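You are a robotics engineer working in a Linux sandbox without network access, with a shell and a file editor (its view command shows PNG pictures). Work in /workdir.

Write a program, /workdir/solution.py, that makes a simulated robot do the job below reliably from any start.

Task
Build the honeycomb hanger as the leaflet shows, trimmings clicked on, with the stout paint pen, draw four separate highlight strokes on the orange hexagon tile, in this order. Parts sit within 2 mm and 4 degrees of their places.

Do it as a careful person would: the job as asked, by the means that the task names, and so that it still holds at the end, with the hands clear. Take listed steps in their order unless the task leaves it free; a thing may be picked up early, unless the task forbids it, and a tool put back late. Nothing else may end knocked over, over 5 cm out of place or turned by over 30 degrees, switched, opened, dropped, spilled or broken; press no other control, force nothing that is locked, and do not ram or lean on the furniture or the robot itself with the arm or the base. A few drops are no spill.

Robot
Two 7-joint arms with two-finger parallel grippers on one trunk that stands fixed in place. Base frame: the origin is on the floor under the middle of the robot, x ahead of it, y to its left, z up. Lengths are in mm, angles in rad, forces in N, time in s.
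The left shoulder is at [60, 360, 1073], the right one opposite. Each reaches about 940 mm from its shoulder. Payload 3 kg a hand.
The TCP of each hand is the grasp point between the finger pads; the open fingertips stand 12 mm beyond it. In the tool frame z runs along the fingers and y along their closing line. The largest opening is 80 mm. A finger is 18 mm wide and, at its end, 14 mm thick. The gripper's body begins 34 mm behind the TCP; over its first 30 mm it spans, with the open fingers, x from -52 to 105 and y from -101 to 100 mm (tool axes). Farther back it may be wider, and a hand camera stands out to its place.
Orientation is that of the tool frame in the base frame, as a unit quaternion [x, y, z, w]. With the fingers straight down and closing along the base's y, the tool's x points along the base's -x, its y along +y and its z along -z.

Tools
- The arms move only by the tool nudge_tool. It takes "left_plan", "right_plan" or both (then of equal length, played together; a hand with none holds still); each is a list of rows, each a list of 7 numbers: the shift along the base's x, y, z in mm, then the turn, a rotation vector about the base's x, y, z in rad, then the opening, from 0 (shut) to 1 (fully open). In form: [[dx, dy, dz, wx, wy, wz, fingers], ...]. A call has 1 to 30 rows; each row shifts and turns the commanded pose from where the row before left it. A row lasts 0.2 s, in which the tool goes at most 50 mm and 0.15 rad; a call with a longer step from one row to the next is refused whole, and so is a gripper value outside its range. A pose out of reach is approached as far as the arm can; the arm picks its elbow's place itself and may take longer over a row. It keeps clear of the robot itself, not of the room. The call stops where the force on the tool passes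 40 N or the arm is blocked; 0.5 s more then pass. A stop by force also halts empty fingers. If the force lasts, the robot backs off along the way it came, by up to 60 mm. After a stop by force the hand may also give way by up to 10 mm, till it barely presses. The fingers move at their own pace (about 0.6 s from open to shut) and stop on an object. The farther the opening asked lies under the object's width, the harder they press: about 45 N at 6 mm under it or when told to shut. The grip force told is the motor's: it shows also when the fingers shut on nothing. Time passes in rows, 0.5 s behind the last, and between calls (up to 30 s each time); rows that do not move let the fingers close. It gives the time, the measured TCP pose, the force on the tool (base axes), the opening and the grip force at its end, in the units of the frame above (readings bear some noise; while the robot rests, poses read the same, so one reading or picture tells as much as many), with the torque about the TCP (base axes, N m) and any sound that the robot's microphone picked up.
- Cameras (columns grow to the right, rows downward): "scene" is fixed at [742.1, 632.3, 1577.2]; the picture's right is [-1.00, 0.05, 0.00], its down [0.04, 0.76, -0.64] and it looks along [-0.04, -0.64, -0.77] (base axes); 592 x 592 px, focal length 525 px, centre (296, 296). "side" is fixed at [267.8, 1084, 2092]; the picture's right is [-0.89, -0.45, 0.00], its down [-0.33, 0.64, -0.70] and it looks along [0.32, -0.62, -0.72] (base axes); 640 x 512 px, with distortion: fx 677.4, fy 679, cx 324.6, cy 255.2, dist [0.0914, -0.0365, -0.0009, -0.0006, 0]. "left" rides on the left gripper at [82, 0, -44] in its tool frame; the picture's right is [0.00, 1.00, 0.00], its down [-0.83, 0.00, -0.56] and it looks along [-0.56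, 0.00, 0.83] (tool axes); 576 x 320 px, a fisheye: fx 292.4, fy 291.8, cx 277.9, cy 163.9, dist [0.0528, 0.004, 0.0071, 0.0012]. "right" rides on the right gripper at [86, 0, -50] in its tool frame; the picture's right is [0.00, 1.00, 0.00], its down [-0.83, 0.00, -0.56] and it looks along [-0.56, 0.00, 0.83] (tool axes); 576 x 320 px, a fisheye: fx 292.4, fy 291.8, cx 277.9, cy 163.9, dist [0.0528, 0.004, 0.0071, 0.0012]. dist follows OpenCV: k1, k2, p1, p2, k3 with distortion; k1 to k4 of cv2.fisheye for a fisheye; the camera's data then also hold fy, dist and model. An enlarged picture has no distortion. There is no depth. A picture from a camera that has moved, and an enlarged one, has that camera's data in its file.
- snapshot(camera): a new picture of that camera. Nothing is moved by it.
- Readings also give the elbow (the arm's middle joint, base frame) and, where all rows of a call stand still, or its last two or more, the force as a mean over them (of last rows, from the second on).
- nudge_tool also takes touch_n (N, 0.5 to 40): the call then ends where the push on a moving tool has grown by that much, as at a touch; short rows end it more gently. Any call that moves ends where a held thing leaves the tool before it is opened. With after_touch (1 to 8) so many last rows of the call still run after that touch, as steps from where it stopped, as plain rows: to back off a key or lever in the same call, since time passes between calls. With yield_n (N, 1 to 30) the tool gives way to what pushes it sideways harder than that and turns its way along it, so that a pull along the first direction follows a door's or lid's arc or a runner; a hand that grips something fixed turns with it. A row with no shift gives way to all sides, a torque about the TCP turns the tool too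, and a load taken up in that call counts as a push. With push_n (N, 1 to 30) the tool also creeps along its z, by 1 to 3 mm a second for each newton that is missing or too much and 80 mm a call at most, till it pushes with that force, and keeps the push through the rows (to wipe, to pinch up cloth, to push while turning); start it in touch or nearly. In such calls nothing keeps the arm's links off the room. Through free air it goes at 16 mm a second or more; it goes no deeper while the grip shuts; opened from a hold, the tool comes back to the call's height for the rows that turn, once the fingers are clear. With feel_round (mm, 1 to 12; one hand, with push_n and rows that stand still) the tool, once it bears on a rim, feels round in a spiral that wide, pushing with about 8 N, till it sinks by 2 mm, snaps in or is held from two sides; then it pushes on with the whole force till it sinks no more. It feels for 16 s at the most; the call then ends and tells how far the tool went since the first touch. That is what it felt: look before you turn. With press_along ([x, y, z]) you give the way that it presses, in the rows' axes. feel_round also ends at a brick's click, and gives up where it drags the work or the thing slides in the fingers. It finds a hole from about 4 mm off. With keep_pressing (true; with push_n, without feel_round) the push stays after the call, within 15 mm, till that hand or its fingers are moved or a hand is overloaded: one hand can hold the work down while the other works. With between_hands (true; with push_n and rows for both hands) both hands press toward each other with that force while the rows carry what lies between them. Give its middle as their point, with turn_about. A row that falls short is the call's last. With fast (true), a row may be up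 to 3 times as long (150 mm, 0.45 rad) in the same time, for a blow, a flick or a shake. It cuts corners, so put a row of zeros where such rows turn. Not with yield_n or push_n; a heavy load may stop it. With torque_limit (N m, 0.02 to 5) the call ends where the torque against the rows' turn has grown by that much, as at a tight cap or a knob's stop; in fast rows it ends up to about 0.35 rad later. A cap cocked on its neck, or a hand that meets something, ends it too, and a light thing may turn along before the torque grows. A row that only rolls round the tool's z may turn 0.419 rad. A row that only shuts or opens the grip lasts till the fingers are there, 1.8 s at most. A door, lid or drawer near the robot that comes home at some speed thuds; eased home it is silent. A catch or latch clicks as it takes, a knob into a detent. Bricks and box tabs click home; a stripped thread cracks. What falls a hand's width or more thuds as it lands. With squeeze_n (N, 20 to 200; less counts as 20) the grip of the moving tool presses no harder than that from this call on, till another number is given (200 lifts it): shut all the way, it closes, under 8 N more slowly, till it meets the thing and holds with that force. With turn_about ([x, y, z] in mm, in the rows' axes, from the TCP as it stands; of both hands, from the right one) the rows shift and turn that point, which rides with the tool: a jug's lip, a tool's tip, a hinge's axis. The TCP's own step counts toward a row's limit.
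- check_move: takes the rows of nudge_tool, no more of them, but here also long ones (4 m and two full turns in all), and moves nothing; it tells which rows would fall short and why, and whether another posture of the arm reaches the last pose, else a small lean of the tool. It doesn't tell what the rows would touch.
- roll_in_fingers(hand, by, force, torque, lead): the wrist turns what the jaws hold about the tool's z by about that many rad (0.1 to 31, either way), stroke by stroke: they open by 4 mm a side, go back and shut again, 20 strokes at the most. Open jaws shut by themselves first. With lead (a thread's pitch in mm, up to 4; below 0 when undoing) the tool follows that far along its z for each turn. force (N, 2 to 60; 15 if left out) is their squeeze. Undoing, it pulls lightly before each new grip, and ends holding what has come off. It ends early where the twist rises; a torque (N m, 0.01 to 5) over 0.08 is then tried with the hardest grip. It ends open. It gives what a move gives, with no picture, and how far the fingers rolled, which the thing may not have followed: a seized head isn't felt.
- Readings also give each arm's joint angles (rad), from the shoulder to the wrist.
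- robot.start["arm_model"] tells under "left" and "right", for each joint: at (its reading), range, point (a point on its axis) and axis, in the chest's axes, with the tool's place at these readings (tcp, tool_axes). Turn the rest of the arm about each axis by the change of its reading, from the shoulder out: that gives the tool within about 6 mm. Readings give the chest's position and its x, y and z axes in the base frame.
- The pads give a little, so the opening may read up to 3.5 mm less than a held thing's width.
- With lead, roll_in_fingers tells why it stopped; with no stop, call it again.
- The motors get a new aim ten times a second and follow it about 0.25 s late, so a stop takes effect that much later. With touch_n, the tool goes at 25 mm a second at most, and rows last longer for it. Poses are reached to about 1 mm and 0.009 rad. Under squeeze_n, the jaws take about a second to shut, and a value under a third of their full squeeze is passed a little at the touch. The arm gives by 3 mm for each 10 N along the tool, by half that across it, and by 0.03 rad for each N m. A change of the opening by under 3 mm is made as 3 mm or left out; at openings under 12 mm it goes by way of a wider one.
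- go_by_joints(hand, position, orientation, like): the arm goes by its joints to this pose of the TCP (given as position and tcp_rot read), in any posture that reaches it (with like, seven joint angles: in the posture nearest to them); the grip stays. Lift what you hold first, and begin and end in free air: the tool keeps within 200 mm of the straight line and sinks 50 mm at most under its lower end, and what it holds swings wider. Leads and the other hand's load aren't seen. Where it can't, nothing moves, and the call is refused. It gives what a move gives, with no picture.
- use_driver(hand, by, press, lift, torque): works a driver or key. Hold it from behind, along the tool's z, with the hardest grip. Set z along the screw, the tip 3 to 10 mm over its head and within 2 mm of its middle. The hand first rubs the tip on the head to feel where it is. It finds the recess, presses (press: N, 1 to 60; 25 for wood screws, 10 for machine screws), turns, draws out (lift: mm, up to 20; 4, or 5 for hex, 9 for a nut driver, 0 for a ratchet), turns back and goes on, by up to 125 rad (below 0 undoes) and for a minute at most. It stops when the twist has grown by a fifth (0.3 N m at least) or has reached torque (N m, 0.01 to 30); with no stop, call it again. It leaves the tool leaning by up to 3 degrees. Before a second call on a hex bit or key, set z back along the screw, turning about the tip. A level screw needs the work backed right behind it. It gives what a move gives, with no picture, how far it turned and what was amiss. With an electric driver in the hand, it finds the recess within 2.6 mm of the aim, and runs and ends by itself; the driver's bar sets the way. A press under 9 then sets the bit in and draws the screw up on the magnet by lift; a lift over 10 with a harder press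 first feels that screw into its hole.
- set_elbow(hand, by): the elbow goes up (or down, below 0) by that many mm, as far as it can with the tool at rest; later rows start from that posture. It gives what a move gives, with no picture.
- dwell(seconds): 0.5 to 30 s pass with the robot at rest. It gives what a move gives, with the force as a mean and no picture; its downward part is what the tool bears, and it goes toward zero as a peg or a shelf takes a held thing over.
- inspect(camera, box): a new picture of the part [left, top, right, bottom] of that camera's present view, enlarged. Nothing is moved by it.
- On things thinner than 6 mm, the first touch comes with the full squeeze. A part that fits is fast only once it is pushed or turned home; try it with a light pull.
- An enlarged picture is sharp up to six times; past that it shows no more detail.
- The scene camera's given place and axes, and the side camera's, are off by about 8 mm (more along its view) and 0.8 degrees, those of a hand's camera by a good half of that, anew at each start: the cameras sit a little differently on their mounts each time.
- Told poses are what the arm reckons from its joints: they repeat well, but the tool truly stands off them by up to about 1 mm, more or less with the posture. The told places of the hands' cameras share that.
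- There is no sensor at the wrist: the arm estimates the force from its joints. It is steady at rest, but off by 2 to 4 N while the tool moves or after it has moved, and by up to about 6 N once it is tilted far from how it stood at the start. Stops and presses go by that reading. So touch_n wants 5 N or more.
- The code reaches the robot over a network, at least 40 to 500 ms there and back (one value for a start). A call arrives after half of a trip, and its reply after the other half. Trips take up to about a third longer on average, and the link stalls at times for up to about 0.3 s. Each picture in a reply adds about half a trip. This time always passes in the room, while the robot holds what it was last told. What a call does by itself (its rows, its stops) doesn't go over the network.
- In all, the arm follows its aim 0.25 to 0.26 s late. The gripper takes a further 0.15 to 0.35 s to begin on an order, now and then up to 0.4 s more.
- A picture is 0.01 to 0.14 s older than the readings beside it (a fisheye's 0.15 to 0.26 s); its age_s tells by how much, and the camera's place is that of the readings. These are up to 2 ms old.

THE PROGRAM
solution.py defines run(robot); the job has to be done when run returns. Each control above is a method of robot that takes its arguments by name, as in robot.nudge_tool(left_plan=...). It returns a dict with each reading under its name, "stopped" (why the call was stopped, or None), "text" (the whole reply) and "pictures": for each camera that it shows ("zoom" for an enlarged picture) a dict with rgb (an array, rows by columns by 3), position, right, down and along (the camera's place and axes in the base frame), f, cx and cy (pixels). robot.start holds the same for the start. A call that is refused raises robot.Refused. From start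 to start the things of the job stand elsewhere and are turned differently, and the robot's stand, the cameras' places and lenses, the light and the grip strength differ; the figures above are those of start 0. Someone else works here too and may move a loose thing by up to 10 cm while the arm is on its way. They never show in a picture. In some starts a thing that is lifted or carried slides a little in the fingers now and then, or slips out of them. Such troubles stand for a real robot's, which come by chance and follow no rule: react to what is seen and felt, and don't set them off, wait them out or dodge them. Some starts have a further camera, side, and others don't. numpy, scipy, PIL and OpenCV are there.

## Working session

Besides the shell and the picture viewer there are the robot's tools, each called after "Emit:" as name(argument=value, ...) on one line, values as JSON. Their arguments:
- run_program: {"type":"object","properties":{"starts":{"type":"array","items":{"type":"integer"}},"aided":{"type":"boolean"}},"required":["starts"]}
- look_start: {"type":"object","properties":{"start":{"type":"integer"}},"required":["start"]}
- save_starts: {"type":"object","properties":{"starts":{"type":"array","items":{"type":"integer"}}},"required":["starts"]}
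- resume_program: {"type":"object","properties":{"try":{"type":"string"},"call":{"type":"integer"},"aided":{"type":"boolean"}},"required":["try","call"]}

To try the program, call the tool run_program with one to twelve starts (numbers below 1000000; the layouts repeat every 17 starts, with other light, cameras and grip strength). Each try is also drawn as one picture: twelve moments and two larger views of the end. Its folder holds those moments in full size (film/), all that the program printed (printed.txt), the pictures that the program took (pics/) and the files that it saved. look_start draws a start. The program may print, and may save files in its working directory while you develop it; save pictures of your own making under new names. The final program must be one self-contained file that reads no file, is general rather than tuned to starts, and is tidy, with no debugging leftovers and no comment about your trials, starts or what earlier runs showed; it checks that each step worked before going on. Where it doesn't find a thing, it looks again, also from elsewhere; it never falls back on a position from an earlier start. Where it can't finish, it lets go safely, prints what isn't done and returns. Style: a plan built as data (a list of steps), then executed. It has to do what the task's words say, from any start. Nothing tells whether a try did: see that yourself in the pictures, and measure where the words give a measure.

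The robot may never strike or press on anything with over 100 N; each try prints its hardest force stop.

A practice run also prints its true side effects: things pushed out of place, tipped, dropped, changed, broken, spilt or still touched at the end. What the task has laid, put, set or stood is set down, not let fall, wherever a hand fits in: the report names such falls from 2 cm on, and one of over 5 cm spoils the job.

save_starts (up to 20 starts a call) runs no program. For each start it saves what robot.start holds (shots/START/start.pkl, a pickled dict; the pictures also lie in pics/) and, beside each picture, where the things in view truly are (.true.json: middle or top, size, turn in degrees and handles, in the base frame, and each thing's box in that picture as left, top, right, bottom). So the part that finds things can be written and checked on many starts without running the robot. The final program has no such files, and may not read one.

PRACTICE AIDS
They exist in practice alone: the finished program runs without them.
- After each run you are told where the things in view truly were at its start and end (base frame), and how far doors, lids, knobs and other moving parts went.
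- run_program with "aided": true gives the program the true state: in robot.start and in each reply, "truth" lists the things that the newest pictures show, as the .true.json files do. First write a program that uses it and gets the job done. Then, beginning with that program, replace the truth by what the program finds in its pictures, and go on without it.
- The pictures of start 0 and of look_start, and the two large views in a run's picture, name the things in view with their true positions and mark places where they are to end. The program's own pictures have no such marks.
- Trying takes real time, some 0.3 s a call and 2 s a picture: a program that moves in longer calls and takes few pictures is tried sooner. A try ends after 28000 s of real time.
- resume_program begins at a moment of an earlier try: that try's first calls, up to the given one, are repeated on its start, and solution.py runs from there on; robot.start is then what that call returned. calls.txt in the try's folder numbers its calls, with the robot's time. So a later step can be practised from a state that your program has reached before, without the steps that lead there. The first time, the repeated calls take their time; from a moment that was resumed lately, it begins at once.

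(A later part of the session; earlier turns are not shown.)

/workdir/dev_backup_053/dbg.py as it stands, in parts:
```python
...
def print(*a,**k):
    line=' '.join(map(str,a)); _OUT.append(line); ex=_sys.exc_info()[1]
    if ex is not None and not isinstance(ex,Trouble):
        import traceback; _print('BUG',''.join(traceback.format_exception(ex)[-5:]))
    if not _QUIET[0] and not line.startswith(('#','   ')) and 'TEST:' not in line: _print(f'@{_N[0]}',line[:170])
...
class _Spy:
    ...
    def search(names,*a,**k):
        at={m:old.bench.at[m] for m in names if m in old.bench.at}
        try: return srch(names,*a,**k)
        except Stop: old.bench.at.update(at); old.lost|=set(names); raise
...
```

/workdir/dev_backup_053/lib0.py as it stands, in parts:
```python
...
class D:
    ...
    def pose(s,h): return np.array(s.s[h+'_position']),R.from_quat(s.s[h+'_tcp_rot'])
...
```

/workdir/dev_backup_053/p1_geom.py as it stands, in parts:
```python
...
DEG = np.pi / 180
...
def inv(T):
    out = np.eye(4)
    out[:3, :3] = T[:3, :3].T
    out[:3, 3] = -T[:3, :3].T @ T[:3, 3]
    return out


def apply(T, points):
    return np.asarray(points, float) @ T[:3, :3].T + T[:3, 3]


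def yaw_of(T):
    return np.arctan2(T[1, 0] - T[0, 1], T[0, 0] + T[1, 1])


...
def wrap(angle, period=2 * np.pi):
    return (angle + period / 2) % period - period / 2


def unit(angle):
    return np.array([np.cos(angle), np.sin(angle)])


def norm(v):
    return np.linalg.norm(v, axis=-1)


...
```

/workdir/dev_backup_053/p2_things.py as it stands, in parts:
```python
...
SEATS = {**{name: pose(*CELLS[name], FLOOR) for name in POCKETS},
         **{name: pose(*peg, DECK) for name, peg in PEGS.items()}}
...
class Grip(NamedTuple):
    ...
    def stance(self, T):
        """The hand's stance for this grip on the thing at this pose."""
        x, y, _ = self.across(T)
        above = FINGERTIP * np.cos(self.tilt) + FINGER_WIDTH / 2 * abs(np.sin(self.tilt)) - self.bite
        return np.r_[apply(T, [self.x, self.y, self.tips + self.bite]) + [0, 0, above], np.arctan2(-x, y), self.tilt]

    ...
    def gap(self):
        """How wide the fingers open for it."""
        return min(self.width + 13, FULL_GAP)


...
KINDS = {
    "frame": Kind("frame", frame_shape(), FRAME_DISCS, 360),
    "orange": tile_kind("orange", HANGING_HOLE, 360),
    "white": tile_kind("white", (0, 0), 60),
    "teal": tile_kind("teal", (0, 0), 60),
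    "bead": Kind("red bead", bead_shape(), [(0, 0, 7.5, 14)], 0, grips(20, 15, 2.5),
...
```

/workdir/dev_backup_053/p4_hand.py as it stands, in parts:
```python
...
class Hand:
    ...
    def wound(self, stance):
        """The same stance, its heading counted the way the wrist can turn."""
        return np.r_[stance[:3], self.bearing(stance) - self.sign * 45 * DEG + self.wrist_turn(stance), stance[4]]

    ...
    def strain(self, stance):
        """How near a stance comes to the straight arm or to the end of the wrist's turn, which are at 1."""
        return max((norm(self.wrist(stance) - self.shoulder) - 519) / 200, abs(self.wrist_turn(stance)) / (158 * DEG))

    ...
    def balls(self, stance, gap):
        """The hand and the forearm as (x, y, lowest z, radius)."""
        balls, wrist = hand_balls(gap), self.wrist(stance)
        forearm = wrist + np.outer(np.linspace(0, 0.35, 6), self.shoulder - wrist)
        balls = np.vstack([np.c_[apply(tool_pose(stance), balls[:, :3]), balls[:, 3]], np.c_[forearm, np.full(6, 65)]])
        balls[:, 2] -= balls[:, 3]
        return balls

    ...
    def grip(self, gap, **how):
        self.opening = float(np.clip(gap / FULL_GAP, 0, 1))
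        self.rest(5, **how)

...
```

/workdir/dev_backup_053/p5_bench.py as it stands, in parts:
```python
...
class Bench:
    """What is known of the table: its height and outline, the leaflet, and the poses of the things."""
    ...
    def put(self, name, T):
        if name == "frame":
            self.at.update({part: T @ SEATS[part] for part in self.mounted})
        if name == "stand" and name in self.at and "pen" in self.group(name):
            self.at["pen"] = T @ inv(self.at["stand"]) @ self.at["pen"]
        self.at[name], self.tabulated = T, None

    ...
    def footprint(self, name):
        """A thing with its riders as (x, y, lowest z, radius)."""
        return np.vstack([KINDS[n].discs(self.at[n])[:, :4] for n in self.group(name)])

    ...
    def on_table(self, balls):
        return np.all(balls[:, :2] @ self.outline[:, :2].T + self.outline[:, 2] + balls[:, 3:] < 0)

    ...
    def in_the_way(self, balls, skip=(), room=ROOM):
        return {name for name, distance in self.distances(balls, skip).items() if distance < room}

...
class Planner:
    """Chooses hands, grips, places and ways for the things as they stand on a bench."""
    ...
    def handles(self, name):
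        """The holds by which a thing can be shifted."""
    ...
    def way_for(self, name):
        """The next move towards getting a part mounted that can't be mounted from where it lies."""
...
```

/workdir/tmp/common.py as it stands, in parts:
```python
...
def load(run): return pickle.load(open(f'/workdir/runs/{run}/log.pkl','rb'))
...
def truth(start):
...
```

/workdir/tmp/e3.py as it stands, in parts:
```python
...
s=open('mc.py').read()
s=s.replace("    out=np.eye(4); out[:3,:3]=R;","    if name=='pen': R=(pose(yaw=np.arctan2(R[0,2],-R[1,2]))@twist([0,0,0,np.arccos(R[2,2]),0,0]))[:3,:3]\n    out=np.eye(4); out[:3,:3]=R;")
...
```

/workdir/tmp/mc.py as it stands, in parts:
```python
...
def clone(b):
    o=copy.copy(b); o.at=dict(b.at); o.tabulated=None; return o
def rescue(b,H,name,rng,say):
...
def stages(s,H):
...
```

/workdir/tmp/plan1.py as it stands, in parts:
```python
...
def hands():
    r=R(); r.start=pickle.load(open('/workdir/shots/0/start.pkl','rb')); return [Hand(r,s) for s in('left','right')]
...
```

View /workdir/tmp/a.png

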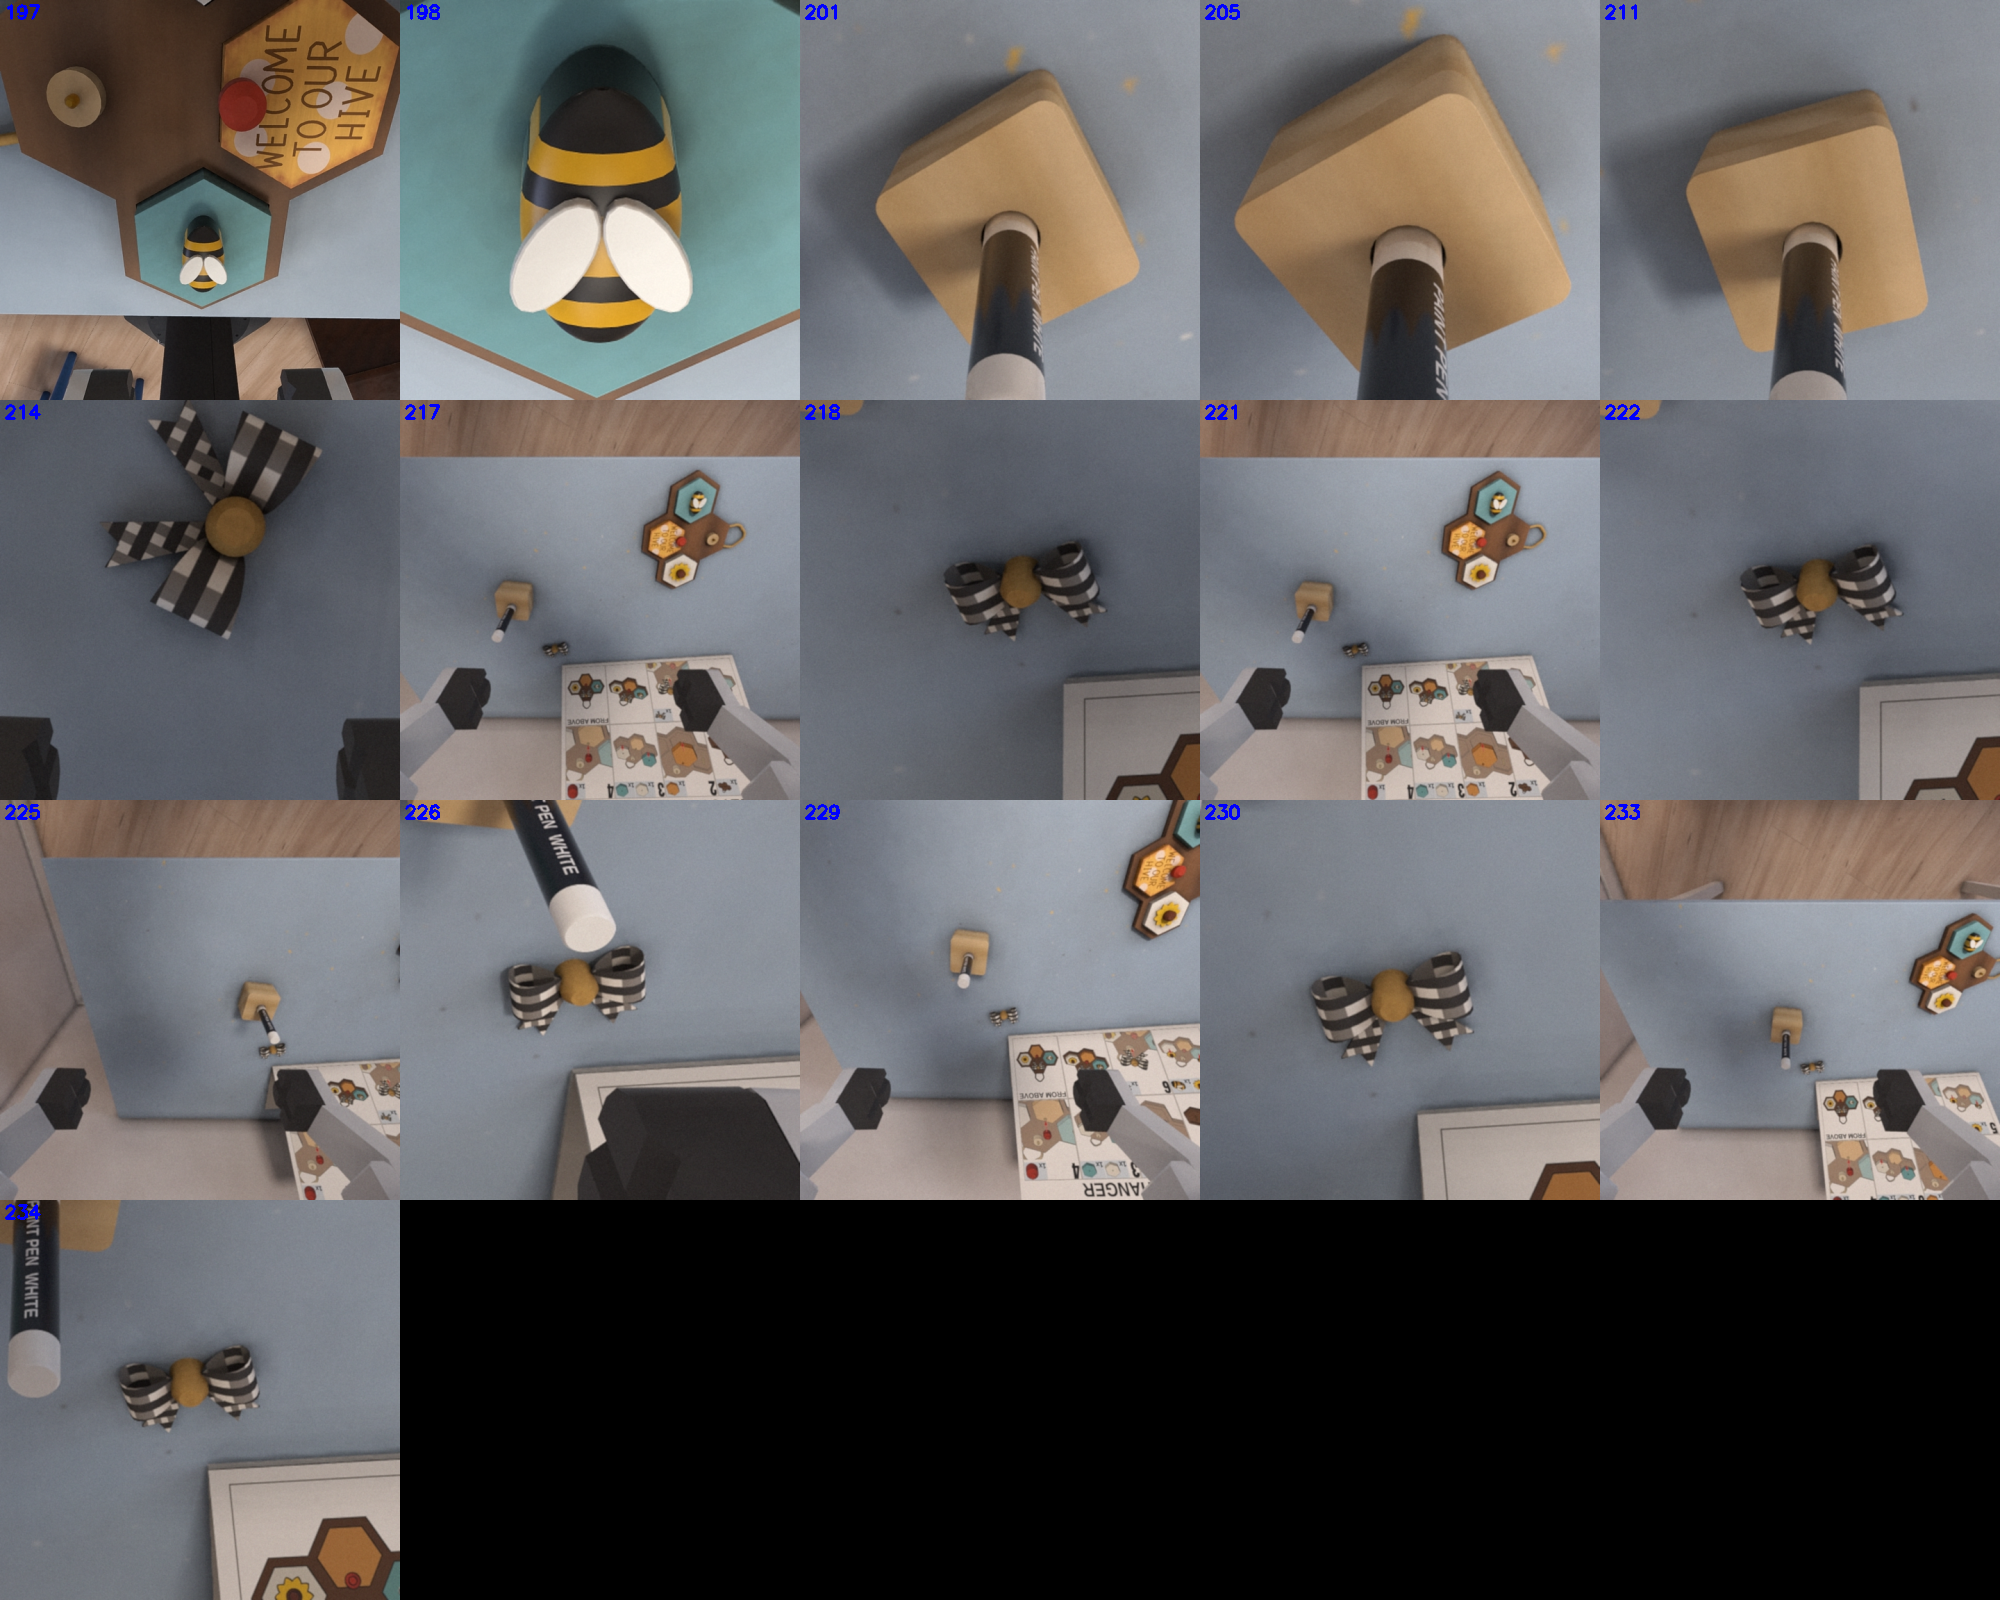

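```bash
cd /workdir/tmp; cat plan1.py; cat mc.py
```

```text
from common import *
import time
class R: pass
def hands():
    r=R(); r.start=pickle.load(open('/workdir/shots/0/start.pkl','rb')); return [Hand(r,s) for s in('left','right')]
def bench_for(s):
    f=f'/workdir/tmp/bench{s%17}.pkl'; b=Bench(740)
    if os.path.exists(f): b.outline,b.sides,b.leaflet=pickle.load(open(f,'rb'))
    else:
        b.lay_out([Chart(mkview(e),740) for e in load(SURV[s%17][1])]); pickle.dump((b.outline,b.sides,b.leaflet),open(f,'wb'))
    for k,T in truth(s).items(): b.at[k]=T
    return b
def show(m,b):
    A=b.at[m.name]; return '%s[%s h%d t%d%s lift%d] (%d,%d)->(%d,%d) turn %d'%(m.name,m.hold.hand.side[0],wrap(m.hold.stance[3])/DEG,m.hold.grip.tilt/DEG,' ROUGH'*m.hold.grip.rough,m.lift,*A[:2,3],*m.goal[:2,3],wrap(yaw_of(m.goal)-yaw_of(A))/DEG)
def simulate(b,H,say=print):
    P=Planner(H,b); n=0
    for _ in range(8):
        m=P.frame_move()
        if m is None: break
        say('   ',show(m,b)); b.put(m.name,m.goal); n+=1
        if m.name=='frame': break
    for k in ('orange','white','teal','bead','sunflower','bee','bow'):
        for _ in range(6):
            pair=P.mounting(k)
            if pair: break
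            m=P.way_for(k)
            if m is None: raise Trouble('stuck at '+k)
            say('   ',show(m,b)); b.put(m.name,m.goal); n+=1
        else: raise Trouble('loop at '+k)
        a,c=pair; load_=(k,inv(tool_pose(a.stance))@b.at[k]); lift=42
        b.forget(k); rt=P.route(a.hand,a.stance,raised(c.stance,lift-SEATS[k][2,3]),a.stance[2]+np.array(LIFTS),a.grip.width,load_)
        if rt[0][2]>a.stance[2]+50: say('      carry',k,'high',int(rt[0][2]-a.stance[2]))
        b.put(k,b.seat(k)); b.mounted=b.mounted|{k}
    assert P.drawing()
    return n
if __name__=='__main__':
    H=hands()
    for s in range(17):
        b=bench_for(s); t=time.time()
        near=-b.outline[np.argmin(b.outline[:,0])][2]*-1
        print(s,'near %d'%near,'sides',np.round(b.sides),'leaflet',b.leaflet[0][:2,3].round(),round(yaw_of(b.leaflet[0])/DEG),round(b.leaflet[1]))
        try: simulate(b,H)
        except Trouble as e: print('   FAIL',e)
        print('    %.1fs'%(time.time()-t))
"""mc.py SEED N [names]: drops parts along their ways, lets them settle on a height map, and runs the planner."""
from plan1 import *
import sys,copy,collections
from scipy.spatial.transform import Rotation
def inhex(p,c,r):
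    q=p[:,:2]-c; return np.max([abs(q@unit(a*DEG)) for a in (30,90,150)],axis=0)<r*.866
def height(b,pts,skip):
    h=np.zeros(len(pts)); p=apply(inv(b.at['frame']),pts)
    for n,c in CELLS.items(): h[inhex(p,c,42)]=RIM
    for n in POCKETS: h[inhex(p,CELLS[n],32.5)]=DECK if n in b.mounted else FLOOR
    h[norm(p[:,:2]-PEGS['bow'])<9]=DECK; h[(norm(p[:,:2]-(0,88))<22)&(h<9)]=6
    for c in PEGS.values(): h[norm(p[:,:2]-c)<2.2]=25
    h+=740
    for n,T in b.at.items():
        if n not in('frame',skip) and not (n in POCKETS and n in b.mounted) and norm(T[:2,3]-pts[0,:2])<200:
            for x,y,lo,r,top in KINDS[n].discs(T):
                m=norm(pts[:,:2]-(x,y))<r; h[m]=np.maximum(h[m],top)
    return h
def cloud(name):
    out=[]; rng=np.random.default_rng(0)
    for s in KINDS[name].shape.solids:
        tri=s.points[s.hull.simplices]; A=norm(np.cross(tri[:,1]-tri[:,0],tri[:,2]-tri[:,0]))/2
        k=rng.choice(len(A),int(A.sum()/7)+5,p=A/A.sum()); w=rng.dirichlet([1,1,1],len(k)); out+=[np.einsum('nk,nkj->nj',w,tri[k]),s.points[s.hull.vertices]]
    return np.vstack(out)
CL={n:cloud(n) for n in KINDS if n not in('frame','stand')}
COM={n:np.array([0,0,{'sunflower':4,'pen':66,'bee':6,'bead':6.5,'bow':6}.get(n,7)]) for n in CL}
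def settle(b,name,T,rng,slide=.25):
    pts=CL[name]-COM[name]; R=T[:3,:3].copy(); c=apply(T,COM[name]); size=norm(pts).max()
    def z(R,xy):
        q=pts@R.T; q[:,:2]+=xy; return np.max(height(b,q,name)-q[:,2])
    best=z(R,c[:2]); xy=c[:2].copy()
    for i in range(700):
        s=rng.choice([.1,.4,1.2]); d=rng.normal(size=2)*s*(rng.random()<.6); w=np.r_[rng.normal(size=2),rng.normal()*.3]*s/size*1.5
        R2=Rotation.from_rotvec(w).as_matrix()@R; z2=z(R2,xy+d)
        if z2+slide*norm(d)*.3<best: best,R,xy=z2,R2,xy+d
    if name=='pen': R=(pose(yaw=np.arctan2(R[0,2],-R[1,2]))@twist([0,0,0,np.arccos(R[2,2]),0,0]))[:3,:3]
    out=np.eye(4); out[:3,:3]=R; out[:3,3]=np.r_[xy,best]-R@COM[name]
    return levelled(out) if lean_of(out)<5*DEG else out
def clone(b):
    o=copy.copy(b); o.at=dict(b.at); o.tabulated=None; return o
def rescue(b,H,name,rng,say):
    P=Planner(H,b)
    for n in range(12):
        if name!='pen' and not b.askew(name) and not P.placings(name):
            for _ in range(6):
                m=P.frame_move()
                if m is None: break
                say('    F '+show(m,b)); b.put(m.name,m.goal)
                if m.name=='frame': break
        if (P.standing_up() if name=='pen' else P.mounting(name)): return n
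        m=P.way_for(name)
        if m is None: return 'stuck'
        if isinstance(m,Push):
            d=(m.end-m.start)[:2]; u=d/norm(d); say('    PUSH %s %s h%d t%d by %s'%(m.hand.side,m.start[:3].round(),m.start[3]/DEG,m.start[4]/DEG,d.round())); b.shunned.append(m.start)
            T=b.at[name]
            for _ in range(int(norm(d)-7)//2):
                q=apply(pose(*2*u)@T,CL[name]); up=np.max(height(b,q,name)-q[:,2])
                if up>3: break
                T=pose(*2*u,max(up,-1))@T
            b.put(name,settle(b,name,T,rng)); continue
        say('    '+show(m,b)+' lean %d z %d'%(lean_of(b.at[name])/DEG,KINDS[name].middle(b.at[name])[2]-740))
        if m.name=='frame':
            c=KINDS[name].middle(b.at[name]); rides=height(b,c[None],name)[0]>741
            if rides: b.put(name,m.goal@inv(b.at['frame'])@b.at[name])
            b.put('frame',m.goal); b.put(name,settle(b,name,b.at[name],rng))
        elif b.askew(m.name):
            T=tool_pose(m.hold.grip.landing(b.at[m.name],m.goal))@inv(tool_pose(m.hold.stance))@b.at[m.name]; say('         lands at %d'%(lean_of(T)/DEG)); b.put(m.name,settle(b,m.name,T,rng))
        else: b.put(m.name,m.goal)
    return 'loop'
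def stages(s,H):
    f=f'/workdir/tmp/stages{s}.pkl'
    if not os.path.exists(f):
        b=bench_for(s); P=Planner(H,b); out={}
        for _ in range(8):
            m=P.frame_move()
            if m is None: break
            b.put(m.name,m.goal)
            if m.name=='frame': break
        for k in ('orange','white','teal','bead','sunflower','bee','bow'):
            while not (pair:=P.mounting(k)): m=P.way_for(k); b.put(m.name,m.goal)
            a,c=pair; held=inv(tool_pose(a.stance))@b.at[k]; b.forget(k)
            rt=P.route(a.hand,a.stance,raised(c.stance,35-SEATS[k][2,3]),a.stance[2]+np.array(LIFTS),a.grip.width,(k,held))
            out[k]=(dict(vars(clone(b))),[tool_pose(x)@held for x in between([a.stance]+rt,10,.1)]); b.put(k,b.seat(k)); b.mounted=b.mounted|{k}
        a,c=P.drawing(); held=inv(tool_pose(a.stance))@b.at['pen']; b.forget('pen')
        rt=P.route(a.hand,raised(a.stance,51),raised(c.stance,24),a.stance[2]-9+np.array(LIFTS),16,('pen',held))
        out['pen']=(dict(vars(clone(b))),[tool_pose(x)@held for x in between(rt,10,.1)]); pickle.dump(out,open(f,'wb'))
    return pickle.load(open(f,'rb'))
def case(seed,H,names):
    rng=np.random.default_rng(seed); s=int(rng.integers(17)); name=names[rng.integers(len(names))]; st,way=stages(s,H)[name]
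    b=Bench(740); vars(b).update(st); b=clone(b); b.shunned=[]
    T=way[int(len(way)*(1-rng.random()**1.5*.97-1e-6))]; T=pose(*rng.normal(size=2)*6)@T@pose(yaw=rng.normal()*.3)
    if name=='pen': T=pose(*T[:3,3],rng.random()*7)@twist([0,0,0,90*DEG,0,0])@pose(z=-rng.uniform(0,40))
    elif name in('bead','bee','sunflower') and rng.random()<.3: T=T@twist([0,0,0,rng.choice([90,-90,180])*DEG,0,0])
    b.put(name,settle(b,name,T,rng)); return s,name,b,rng
if __name__=='__main__':
    H=hands(); names=sys.argv[3:] or list(CL); tally=collections.Counter()
    for seed in range(int(sys.argv[1]),int(sys.argv[1])+int(sys.argv[2])):
        s,name,b,rng=case(seed,H,names); T=b.at[name]; c=KINDS[name].middle(T); loc=apply(inv(b.at['frame']),c); log=[]; t=time.time()
        try: r=rescue(b,H,name,rng,log.append)
        except Trouble as e: r=str(e)
        tally[name,r if isinstance(r,str) else 'ok']+=1
        if isinstance(r,str) or r>5: print(seed,'L',s,name,c.round(),'in frame',loc.round(),'lean %d'%(lean_of(T)/DEG),'->',r,len(log),'%.0fs'%(time.time()-t),flush=True)
    print(sorted(tally.items()))
```

```bash
cd /workdir/tmp; cat > c22.py <<'E'
from mc import *
H=hands(); s=2022%17
st,way=stages(s,H)['bow']; b=Bench(740); vars(b).update(st); b=clone(b); b.shunned=[]
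T0=truth(s)['bow']; print('start bow',T0[:3,3],yaw_of(T0)/DEG,'stand',truth(s)['stand'][:2,3],'now',b.at['stand'][:2,3],'leaflet',b.leaflet[0][:2,3],yaw_of(b.leaflet[0])/DEG,b.leaflet[1])
b.put('stand',pose(787,-292,740,yaw_of(b.at['stand']))); b.put('bow',pose(944,-223,740,105*DEG)@pose(0,11.7))
P=Planner(H,b)
for h in P.handles('bow'): print(h.hand.side,'h%d t%d'%(wrap(h.stance[3])/DEG,h.stance[4]/DEG),h.grip.x,h.grip.width,'strain %.3f'%h.hand.strain(h.stance),h.blockers,'%.1f'%h.room)
K=KINDS['bow']; rows=[]
for g in K.pinches:
    for t in Planner.TILTS['part']:
        g2=g._replace(tilt=t*DEG); st=H[1].wound(g2.stance(b.at['bow'])); rows.append((H[1].strain(st),wrap(st[3])/DEG,t,g.x,g.width,g.tips,b.in_the_way(H[1].balls(st,g.gap()),{'bow'})))
for r in sorted(rows,key=lambda r:r[0])[:10]: print(r)
print(P.way_for('bow'))
print([h.shoulder for h in H])
E
python3 c22.py; cd ..; grep -l . runs/0[345]*/printed.txt | wc -l; python3 - <<'E'
import pickle,glob
import numpy as np
S=[pickle.load(open(f,'rb')) for f in sorted(glob.glob('/workdir/shots/*/start.pkl'))]
print(np.array([s['chest position'] for s in S]).round(1).tolist()[:40])
E
```

```text
start bow [ 886.3002604  -181.54255697  740.        ] 124.0 stand [ 707. -206.] now [ 785.72708348 -296.56514963] leaflet [979.96678257  -9.        ] 5.710593137499616 223.10723878888373
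(np.float64(0.9677604166690589), np.float64(-165.0), -44, 0.0, 63, 5.8, {'pen', 'stand'})
(np.float64(0.9702492306917025), np.float64(177.00000000000003), -44, 0.0, 63, 5.8, {'pen'})
(np.float64(0.9903425171910459), np.float64(-165.0), -37, 0.0, 63, 5.8, {'pen'})
(np.float64(0.994645386131669), np.float64(177.00000000000003), -37, 0.0, 63, 5.8, {'pen'})
(np.float64(1.0019823561656813), np.float64(159.00000000000003), -44, 0.0, 63, 5.8, {'stand'})
(np.float64(1.0080586703071546), np.float64(-147.0), -44, 0.0, 63, 5.8, {'pen'})
(np.float64(1.016684686311454), np.float64(-147.0), -37, 0.0, 63, 5.8, {'pen'})
(np.float64(1.0325976830831798), np.float64(159.00000000000003), -37, 0.0, 63, 5.8, set())
(np.float64(1.033867850528535), np.float64(-165.0), -30, 0.0, 63, 5.8, {'pen'})
(np.float64(1.0386665701056337), np.float64(177.00000000000003), -30, 0.0, 63, 5.8, {'pen'})
None
[array([  60.044,  359.976, 1073.   ]), array([  59.756, -360.024, 1073.   ])]
113
[[-0.1, 0.0, 1073.0], [-0.1, 0.1, 1073.1], [0.1, -0.1, 1073.0], [0.1, 0.0, 1073.1], [-0.0, -0.0, 1072.9], [-0.1, -0.0, 1073.1], [0.0, 0.0, 1072.9], [-0.0, -0.1, 1073.1], [0.1, -0.1, 1073.1], [0.1, 0.0, 1073.0], [-0.0, -0.0, 1073.1], [-0.1, 0.0, 1072.9], [0.1, 0.1, 1072.9], [0.0, 0.1, 1072.9], [0.0, 0.1, 1073.0], [0.1, -0.1, 1073.0], [0.0, -0.1, 1073.2]]
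```

```bash
cd /workdir; cat > tmp/someone.py <<'E'
import glob,re,os,numpy as np
n=0
for d in sorted(glob.glob('/workdir/runs/0*')):
    if not os.path.exists(d+'/debug.txt'): continue
    n+=1; last={}; pend={}; touched=set()
    for l in open(d+'/debug.txt'):
        m=re.search(r'L\d+ (\S+) (.) (\w+) q(\S+) n\d+ \[(.*?)\] yaw(\S+)',l)
        if not m: continue
        who,side,name,q,p,yaw=m.groups(); q=float(q); p=np.array(p.split(),float); yaw=float(yaw)
        if 'measure_load' in who or 'shift' in who.split('<')[:2]: touched.add(name)
        if q>.7:
            if name in last and name not in touched and np.linalg.norm(p[:2]-last[name][0][:2])>15:
                a=last[name][0]; r=lambda p:min(np.hypot(p[0]-60,abs(p[1])-360),9999)
                print(os.path.basename(d),name,a[:2].round(),p[:2].round(),'by %d'%np.linalg.norm(p[:2]-a[:2]),'yaw %d'%((yaw-last[name][1]+180)%360-180),'reach %d -> %d'%(r(a),r(p)),who)
            last[name]=(p,yaw)
print(n)
E
python3 tmp/someone.py
```

```text
026_start34 pen [ 820. -327.] [ 789. -471.] by 147 yaw 44 reach 760 -> 736 sight<take<fetch_pen
028_start26 frame [718.  19.] [721. -32.] by 51 yaw 0 reach 740 -> 737 sight<pick_out<search
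028_start26 pen [ 747. -248.] [ 628. -146.] by 156 yaw 15 reach 696 -> 607 sight<take<fetch_pen
029_start22 bee [642.  76.] [607. 106.] by 46 yaw 10 reach 647 -> 602 sight<take<fetch
030_start17 sunflower [ 710. -123.] [ 718. -148.] by 26 yaw -109 reach 691 -> 691 sight<take<shift
030_start17 sunflower [ 718. -147.] [ 756. -162.] by 41 yaw 162 reach 691 -> 724 sight<take<shift
030_start17 sunflower [ 756. -162.] [ 772. -169.] by 17 yaw -5 reach 724 -> 736 sight<take<shift
033_start26 pen [502. -65.] [602. 103.] by 194 yaw 45 reach 531 -> 600 sight<take<pick_up_pen
034_start51 pen [ 819. -328.] [ 702. -452.] by 170 yaw 8 reach 760 -> 648 sight<take<fetch_pen
034_start52 white [762. 363.] [814. 404.] by 66 yaw 1 reach 701 -> 755 sight<sight_upright<pick_out
035_start59 bee [658.  17.] [604.   1.] by 56 yaw 4 reach 689 -> 651 sight<sight_upright<pick_out
035_start60 pen [ 746. -246.] [ 687. -125.] by 134 yaw -13 reach 695 -> 669 sight<take<fetch_pen
035_start62 orange [704. 447.] [678. 403.] by 51 yaw 6 reach 649 -> 618 sight<sight_upright<pick_out
037_start67 frame [772.  49.] [709.  90.] by 74 yaw 1 reach 776 -> 702 sight<sight_upright<pick_out
037_start67 pen [ 707. -204.] [ 785. -293.] by 118 yaw -14 reach 665 -> 727 sight<take<fetch_pen
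038_start8 sunflower [612. -91.] [ 606. -167.] by 76 yaw -3 reach 614 -> 579 sight<sight_upright<pick_out
040_start5 bee [661.  50.] [636.  24.] by 35 yaw -46 reach 676 -> 666 sight<take<shift
041_start3 frame [803. -60.] [780. -10.] by 54 yaw 0 reach 801 -> 800 sight<sight_upright<pick_out
041_start3 stand [ 823. -378.] [661.  32.] by 440 yaw 0 reach 763 -> 684 sight<sight_upright<pick_out
042_start3 teal [ 762. -262.] [ 728. -203.] by 67 yaw -7 reach 708 -> 686 sight<sight_upright<pick_out
042_start6 white [635. 110.] [625. 204.] by 94 yaw -59 reach 626 -> 586 sight<sight_upright<pick_out
043_start68 pen [ 817. -327.] [ 692. -207.] by 173 yaw 14 reach 757 -> 649 sight<take<fetch_pen
043_start73 bow [643. -92.] [662. -39.] by 55 yaw 6 reach 642 -> 682 sight<sight_upright<pick_out
043_start77 pen [ 746. -246.] [ 687. -125.] by 135 yaw -14 reach 695 -> 670 sight<take<fetch_pen
044_start1002 pen [ 708. -205.] [ 787. -293.] by 118 yaw -15 reach 666 -> 730 sight<take<fetch_pen
044_start1003 pen [ 819. -328.] [ 703. -451.] by 169 yaw 15 reach 759 -> 649 sight<take<fetch_pen
044_start1007 sunflower [863. -80.] [ 835. -127.] by 54 yaw -1 reach 850 -> 808 sight<sight_upright<pick_out
044_start1008 bead [859. 156.] [829.  62.] by 98 yaw 0 reach 824 -> 824 sight<sight_upright<pick_out
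044_start1010 bow [ 670. -278.] [ 602. -315.] by 77 yaw -5 reach 615 -> 543 sight<sight_upright<pick_out
044_start1012 pen [ 746. -247.] [ 686. -125.] by 135 yaw -14 reach 695 -> 669 sight<take<fetch_pen
047_start3000 pen [ 771. -357.] [ 654. -479.] by 169 yaw 14 reach 711 -> 605 sight_stowed_pen<sight_upright<pick_out
047_start3001 pen [ 748. -246.] [ 713. -200.] by 57 yaw 7 reach 697 -> 672 sight_stowed_pen<sight_upright<pick_out
047_start3001 orange [608. 239.] [588. 168.] by 73 yaw 3 reach 560 -> 561 sight<sight_upright<pick_out
047_start3002 pen [ 791. -376.] [ 758. -393.] by 36 yaw -6 reach 730 -> 698 sight_stowed_pen<sight_upright<pick_out
047_start3003 bow [ 855. -158.] [ 844. -169.] by 15 yaw -49 reach 820 -> 807 sight<sight_upright<pick_out
047_start3003 pen [ 856. -332.] [ 746. -310.] by 112 yaw -77 reach 796 -> 687 sight_stowed_pen<sight_upright<pick_out
047_start3004 pen [ 828. -371.] [ 685. -313.] by 154 yaw -15 reach 768 -> 626 sight_stowed_pen<sight_upright<pick_out
047_start3004 bead [588. -94.] [ 600. -179.] by 85 yaw 0 reach 591 -> 569 sight<sight_upright<pick_out
047_start3005 pen [ 763. -248.] [ 686. -442.] by 208 yaw 10 reach 711 -> 631 sight_stowed_pen<sight_upright<pick_out
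048_start3006 pen [ 682. -348.] [ 738. -339.] by 56 yaw 74 reach 621 -> 678 sight_stowed_pen<sight_upright<pick_out
048_start3007 sunflower [ 671. -143.] [ 727. -209.] by 86 yaw 6 reach 648 -> 684 sight<sight_upright<pick_out
048_start3007 pen [ 772. -297.] [ 703. -199.] by 119 yaw 14 reach 714 -> 662 sight_stowed_pen<sight_upright<pick_out
048_start3008 pen [ 706. -204.] [ 794. -244.] by 96 yaw 12 reach 664 -> 743 sight_stowed_pen<sight_upright<pick_out
048_start3008 pen [ 794. -244.] [ 772. -352.] by 109 yaw 7 reach 743 -> 711 sight<take<fetch_pen
048_start3009 pen [ 820. -326.] [ 714. -367.] by 112 yaw -15 reach 760 -> 654 sight_stowed_pen<sight_upright<pick_out
048_start3010 teal [ 647. -302.] [ 694. -383.] by 94 yaw -59 reach 589 -> 634 sight<sight_upright<pick_out
048_start3010 pen [ 814. -306.] [ 765. -446.] by 148 yaw 10 reach 756 -> 710 sight_stowed_pen<sight_upright<pick_out
048_start3011 sunflower [697. 205.] [658. 128.] by 86 yaw -1 reach 655 -> 640 sight<sight_upright<pick_out
048_start3011 pen [ 779. -256.] [ 813. -525.] by 270 yaw 69 reach 726 -> 770 sight_stowed_pen<sight_upright<pick_out
048_start3012 pen [ 821. -378.] [ 670. -524.] by 209 yaw 15 reach 761 -> 631 sight_stowed_pen<sight_upright<pick_out
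048_start3013 pen [ 697. -260.] [ 615. -297.] by 90 yaw 1 reach 644 -> 558 sight_stowed_pen<sight_upright<pick_out
048_start3014 pen [ 862. -355.] [ 714. -337.] by 149 yaw -100 reach 802 -> 654 sight_stowed_pen<sight_upright<pick_out
048_start3015 pen [ 787. -322.] [ 782. -281.] by 41 yaw 93 reach 727 -> 726 sight_stowed_pen<sight_upright<pick_out
048_start3016 orange [678. 357.] [726. 382.] by 53 yaw 13 reach 617 -> 666 sight<sight_upright<pick_out
048_start3016 pen [ 831. -304.] [ 697. -516.] by 250 yaw -10 reach 772 -> 656 sight_stowed_pen<sight_upright<pick_out
049_start3001 pen [ 747. -247.] [ 688. -125.] by 135 yaw -14 reach 696 -> 670 sight<take<fetch_pen
051_start3005 white [660. 413.] [732. 409.] by 72 yaw 1 reach 602 -> 674 sight<sight_upright<pick_out
052_start3005 orange [771. 362.] [843. 338.] by 75 yaw 14 reach 710 -> 783 sight<sight_upright<pick_out
052_start3006 frame [877. 131.] [823. 164.] by 62 yaw -1 reach 848 -> 787 sight<sight_upright<pick_out
052_start3008 pen [ 706. -204.] [ 784. -293.] by 117 yaw -14 reach 664 -> 726 sight<take<fetch_pen
054_start2017 sunflower [746.  17.] [696. 100.] by 96 yaw -36 reach 767 -> 687 sight<sight_upright<pick_out
054_start2022 pen [ 708. -203.] [ 785. -290.] by 117 yaw -15 reach 666 -> 728 sight<take<fetch_pen
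100
```

```bash
cd /workdir/tmp; cat > mc4.py <<'E'
"""mc4.py SEED N: someone moves a part by 50-100 mm when its turn comes; only far results are planned."""
from mc import *
def moved(seed,H):
    rng=np.random.default_rng(seed); s=int(rng.integers(17)); name=list(SEATS)[rng.integers(7)]
    st,way=stages(s,H)[name]; b=Bench(740); vars(b).update(st); b=clone(b); b.shunned=[]; T0=truth(s)[name]
    for _ in range(30):
        T=pose(*rng.uniform(50,100)*unit(rng.uniform(0,7)))@T0@pose(yaw=rng.uniform(-15,15)*DEG); b.put(name,T); fp=b.footprint(name)
        if b.on_table(fp) and not b.in_the_way(fp,{name},5): return s,name,b,rng
    return None
if __name__=='__main__':
    H=hands(); tally=collections.Counter()
    for seed in range(int(sys.argv[1]),int(sys.argv[1])+int(sys.argv[2])):
        c=moved(seed,H)
        if not c: continue
        s,name,b,rng=c; T=b.at[name]; far=min(norm(T[:2,3]-h.shoulder[:2]) for h in H); log=[]; t=time.time()
        if far<840: tally['near']+=1; continue
        try: r=rescue(b,H,name,rng,log.append)
        except Trouble as e: r=str(e)
        tally[r if isinstance(r,str) else 'ok']+=1
        print(seed,'L',s,name,T[:2,3].round(),'far %d'%far,'leaflet %d'%-apply(inv(b.leaflet[0]),T[:3,3])[0],'->',r,'PUSH'*any('PUSH' in l for l in log),'%.0fs'%(time.time()-t),flush=True)
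    print(sorted(tally.items()))
E
(python3 mc4.py 0 500 > m4a.txt &  python3 mc4.py 500 500 > m4b.txt; wait); cat m4a.txt m4b.txt | sort -k9 -n | awk '{print}' | sed 's/  */ /g' | sort -t'r' -k2 | cut -c1-80 | awk '{for(i=1;i<=NF;i++) if($i=="far") print $(i+1), $0}' | sort -n | cut -d' ' -f2-; tail -qn1 m4a.txt m4b.txt
```

```text
183 L 16 bow [ 897. -276.] far 841 leaflet 109 -> 2 2s
23 L 0 sunflower [859. -97.] far 841 leaflet 97 -> 1 0s
291 L 0 white [891. 233.] far 841 leaflet 167 -> 1 0s
386 L 5 white [834. 28.] far 841 leaflet 161 -> 1 0s
493 L 16 bow [ 896. -269.] far 841 leaflet 109 -> 2 1s
623 L 12 orange [901. 357.] far 841 leaflet 157 -> 1 0s
69 L 0 sunflower [ 882. -178.] far 842 leaflet 50 -> 1 0s
80 L 15 bee [902. 327.] far 842 leaflet 102 -> 1 0s
42 L 1 bee [892. 222.] far 843 leaflet 7 -> 2 PUSH 3s
339 L 0 teal [ 901. -436.] far 844 leaflet -45 -> 2 1s
960 L 6 orange [904. 292.] far 846 leaflet 53 -> 1 0s
170 L 13 bee [898. 235.] far 847 leaflet 48 -> 1 0s
381 L 13 bee [901. 256.] far 847 leaflet 47 -> 1 0s
902 L 12 white [877. 136.] far 847 leaflet 146 -> 1 0s
260 L 16 bow [ 903. -265.] far 848 leaflet 102 -> 2 2s
450 L 0 bead [891. 186.] far 848 leaflet 153 -> 1 0s
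929 L 5 white [837. 19.] far 848 leaflet 157 -> 1 0s
583 L 4 orange [909. 388.] far 849 leaflet 34 -> 1 0s
630 L 5 bead [895. 189.] far 852 leaflet 106 -> 1 0s
129 L 9 teal [ 913. -398.] far 853 leaflet 20 -> 1 0s
635 L 11 bow [ 900. -212.] far 853 leaflet 88 -> 1 0s
91 L 12 white [887. 148.] far 853 leaflet 139 -> 1 0s
356 L 0 white [908. 250.] far 854 leaflet 157 -> 1 0s
573 L 12 white [887. 145.] far 854 leaflet 137 -> 1 0s
81 L 0 bead [899. 197.] far 854 leaflet 149 -> 1 0s
998 L 11 sunflower [839. 10.] far 854 leaflet 135 -> 1 1s
759 L 12 orange [915. 327.] far 855 leaflet 139 -> 1 0s
200 L 0 sunflower [ 889. -144.] far 857 leaflet 54 -> 1 1s
31 L 9 bow [ 914. -284.] far 857 leaflet 19 -> 1 0s
456 L 5 bead [905. 210.] far 857 leaflet 97 -> 1 0s
848 L 0 bead [904. 208.] far 857 leaflet 148 -> 1 1s
190 L 5 bead [901. 188.] far 858 leaflet 100 -> 1 1s
512 L 5 white [883. 105.] far 862 leaflet 114 -> 2 0s
523 L 4 orange [922. 405.] far 863 leaflet 19 -> 1 0s
913 L 3 white [914. 233.] far 863 leaflet 43 -> 1 5s
157 L 0 white [922. 300.] far 864 leaflet 158 -> 1 0s
805 L 4 orange [926. 374.] far 865 leaflet 18 -> 1 0s
382 L 0 white [922. 260.] far 867 leaflet 146 -> 1 0s
602 L 3 white [890. 109.] far 867 leaflet 76 -> 1 2s
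676 L 0 white [926. 323.] far 867 leaflet 161 -> 1 0s
832 L 11 bow [ 896. -125.] far 868 leaflet 87 -> 1 0s
275 L 3 bow [ 925. -251.] far 872 leaflet 70 -> 1 1s
768 L 11 bow [ 923. -211.] far 875 leaflet 65 -> 2 1s
366 L 0 white [936. 312.] far 876 leaflet 149 -> 2 PUSH 4s
845 L 5 bead [921. 194.] far 876 leaflet 80 -> 1 1s
881 L 5 white [875. 36.] far 877 leaflet 120 -> 1 0s
186 L 0 bead [919. 177.] far 878 leaflet 123 -> 1 1s
287 L 15 bee [939. 318.] far 879 leaflet 66 -> 1 0s
113 L 4 orange [941. 370.] far 881 leaflet 2 -> stuck 35s
711 L 5 bead [921. 171.] far 881 leaflet 79 -> stuck 23s
105 L 4 sunflower [871. -12.] far 882 leaflet 96 -> 2 PUSH 6s
988 L 0 bead [919. 159.] far 882 leaflet 118 -> stuck 26s
510 L 4 sunflower [871. -9.] far 883 leaflet 95 -> 2 PUSH 5s
716 L 6 bee [941. 284.] far 884 leaflet 16 -> stuck 27s
683 L 16 bow [ 941. -263.] far 886 leaflet 64 -> stuck 18s
153 L 11 bow [ 911. -104.] far 888 leaflet 71 -> stuck 30s
767 L 6 bee [948. 303.] far 889 leaflet 9 -> stuck 25s
554 L 11 bow [ 918. -123.] far 890 leaflet 65 -> stuck 20s
860 L 15 bee [949. 312.] far 890 leaflet 55 -> stuck 27s
195 L 4 orange [949. 282.] far 892 leaflet 0 -> stuck 22s
110 L 10 bow [879. -3.] far 893 leaflet 110 -> 1 1s
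121 L 4 sunflower [ 919. -113.] far 893 leaflet 54 -> stuck 19s
41 L 11 bow [912. -90.] far 893 leaflet 69 -> stuck 23s
268 L 11 bow [ 931. -150.] far 896 leaflet 53 -> stuck 20s
624 L 4 orange [960. 344.] far 899 leaflet -14 -> stuck 15s
562 L 4 sunflower [918. -84.] far 901 leaflet 53 -> stuck 15s
349 L 13 teal [ 945. -183.] far 902 leaflet -47 -> stuck 9s
383 L 4 orange [965. 361.] far 905 leaflet -20 -> stuck 15s
56 L 6 bee [966. 405.] far 907 leaflet -15 -> stuck 15s
179 L 16 bow [ 934. -109.] far 909 leaflet 56 -> stuck 22s
22 L 13 teal [933. -98.] far 911 leaflet -25 -> stuck 7s
205 L 9 bow [ 967. -261.] far 912 leaflet -34 -> stuck 27s
316 L 0 bow [ 969. -287.] far 912 leaflet -65 -> stuck 23s
458 L 4 sunflower [915. -42.] far 912 leaflet 53 -> stuck 13s
452 L 10 bow [907. 16.] far 913 leaflet 87 -> stuck 21s
373 L 9 bow [ 971. -282.] far 914 leaflet -38 -> stuck 23s
494 L 9 bow [ 972. -299.] far 914 leaflet -39 -> stuck 20s
912 L 9 bow [ 964. -226.] far 914 leaflet -31 -> stuck 24s
613 L 6 bee [973. 302.] far 915 leaflet -16 -> stuck 20s
218 L 9 bow [ 975. -282.] far 918 leaflet -42 -> stuck 26s
413 L 4 orange [983. 338.] far 923 leaflet -37 -> stuck 10s
481 L 9 bow [ 979. -207.] far 931 leaflet -45 -> stuck 16s
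566 L 10 bow [930. 10.] far 937 leaflet 63 -> stuck 22s
682 L 13 teal [ 965. -114.] far 937 leaflet -59 -> stuck 7s
936 L 13 teal [ 967. -113.] far 939 leaflet -61 -> stuck 8s
198 L 6 bee [999. 429.] far 941 leaflet -48 -> stuck 16s
415 L 6 bee [1003. 341.] far 942 leaflet -47 -> stuck 11s
229 L 9 bow [1009. -227.] far 959 leaflet -76 -> stuck 16s
141 L 6 bee [1024. 378.] far 963 leaflet -71 -> stuck 10s
486 L 6 bee [1023. 391.] far 963 leaflet -70 -> stuck 13s
[('near', 439), ('ok', 29), ('stuck', 25)]
[('near', 459), ('ok', 22), ('stuck', 14)]
```

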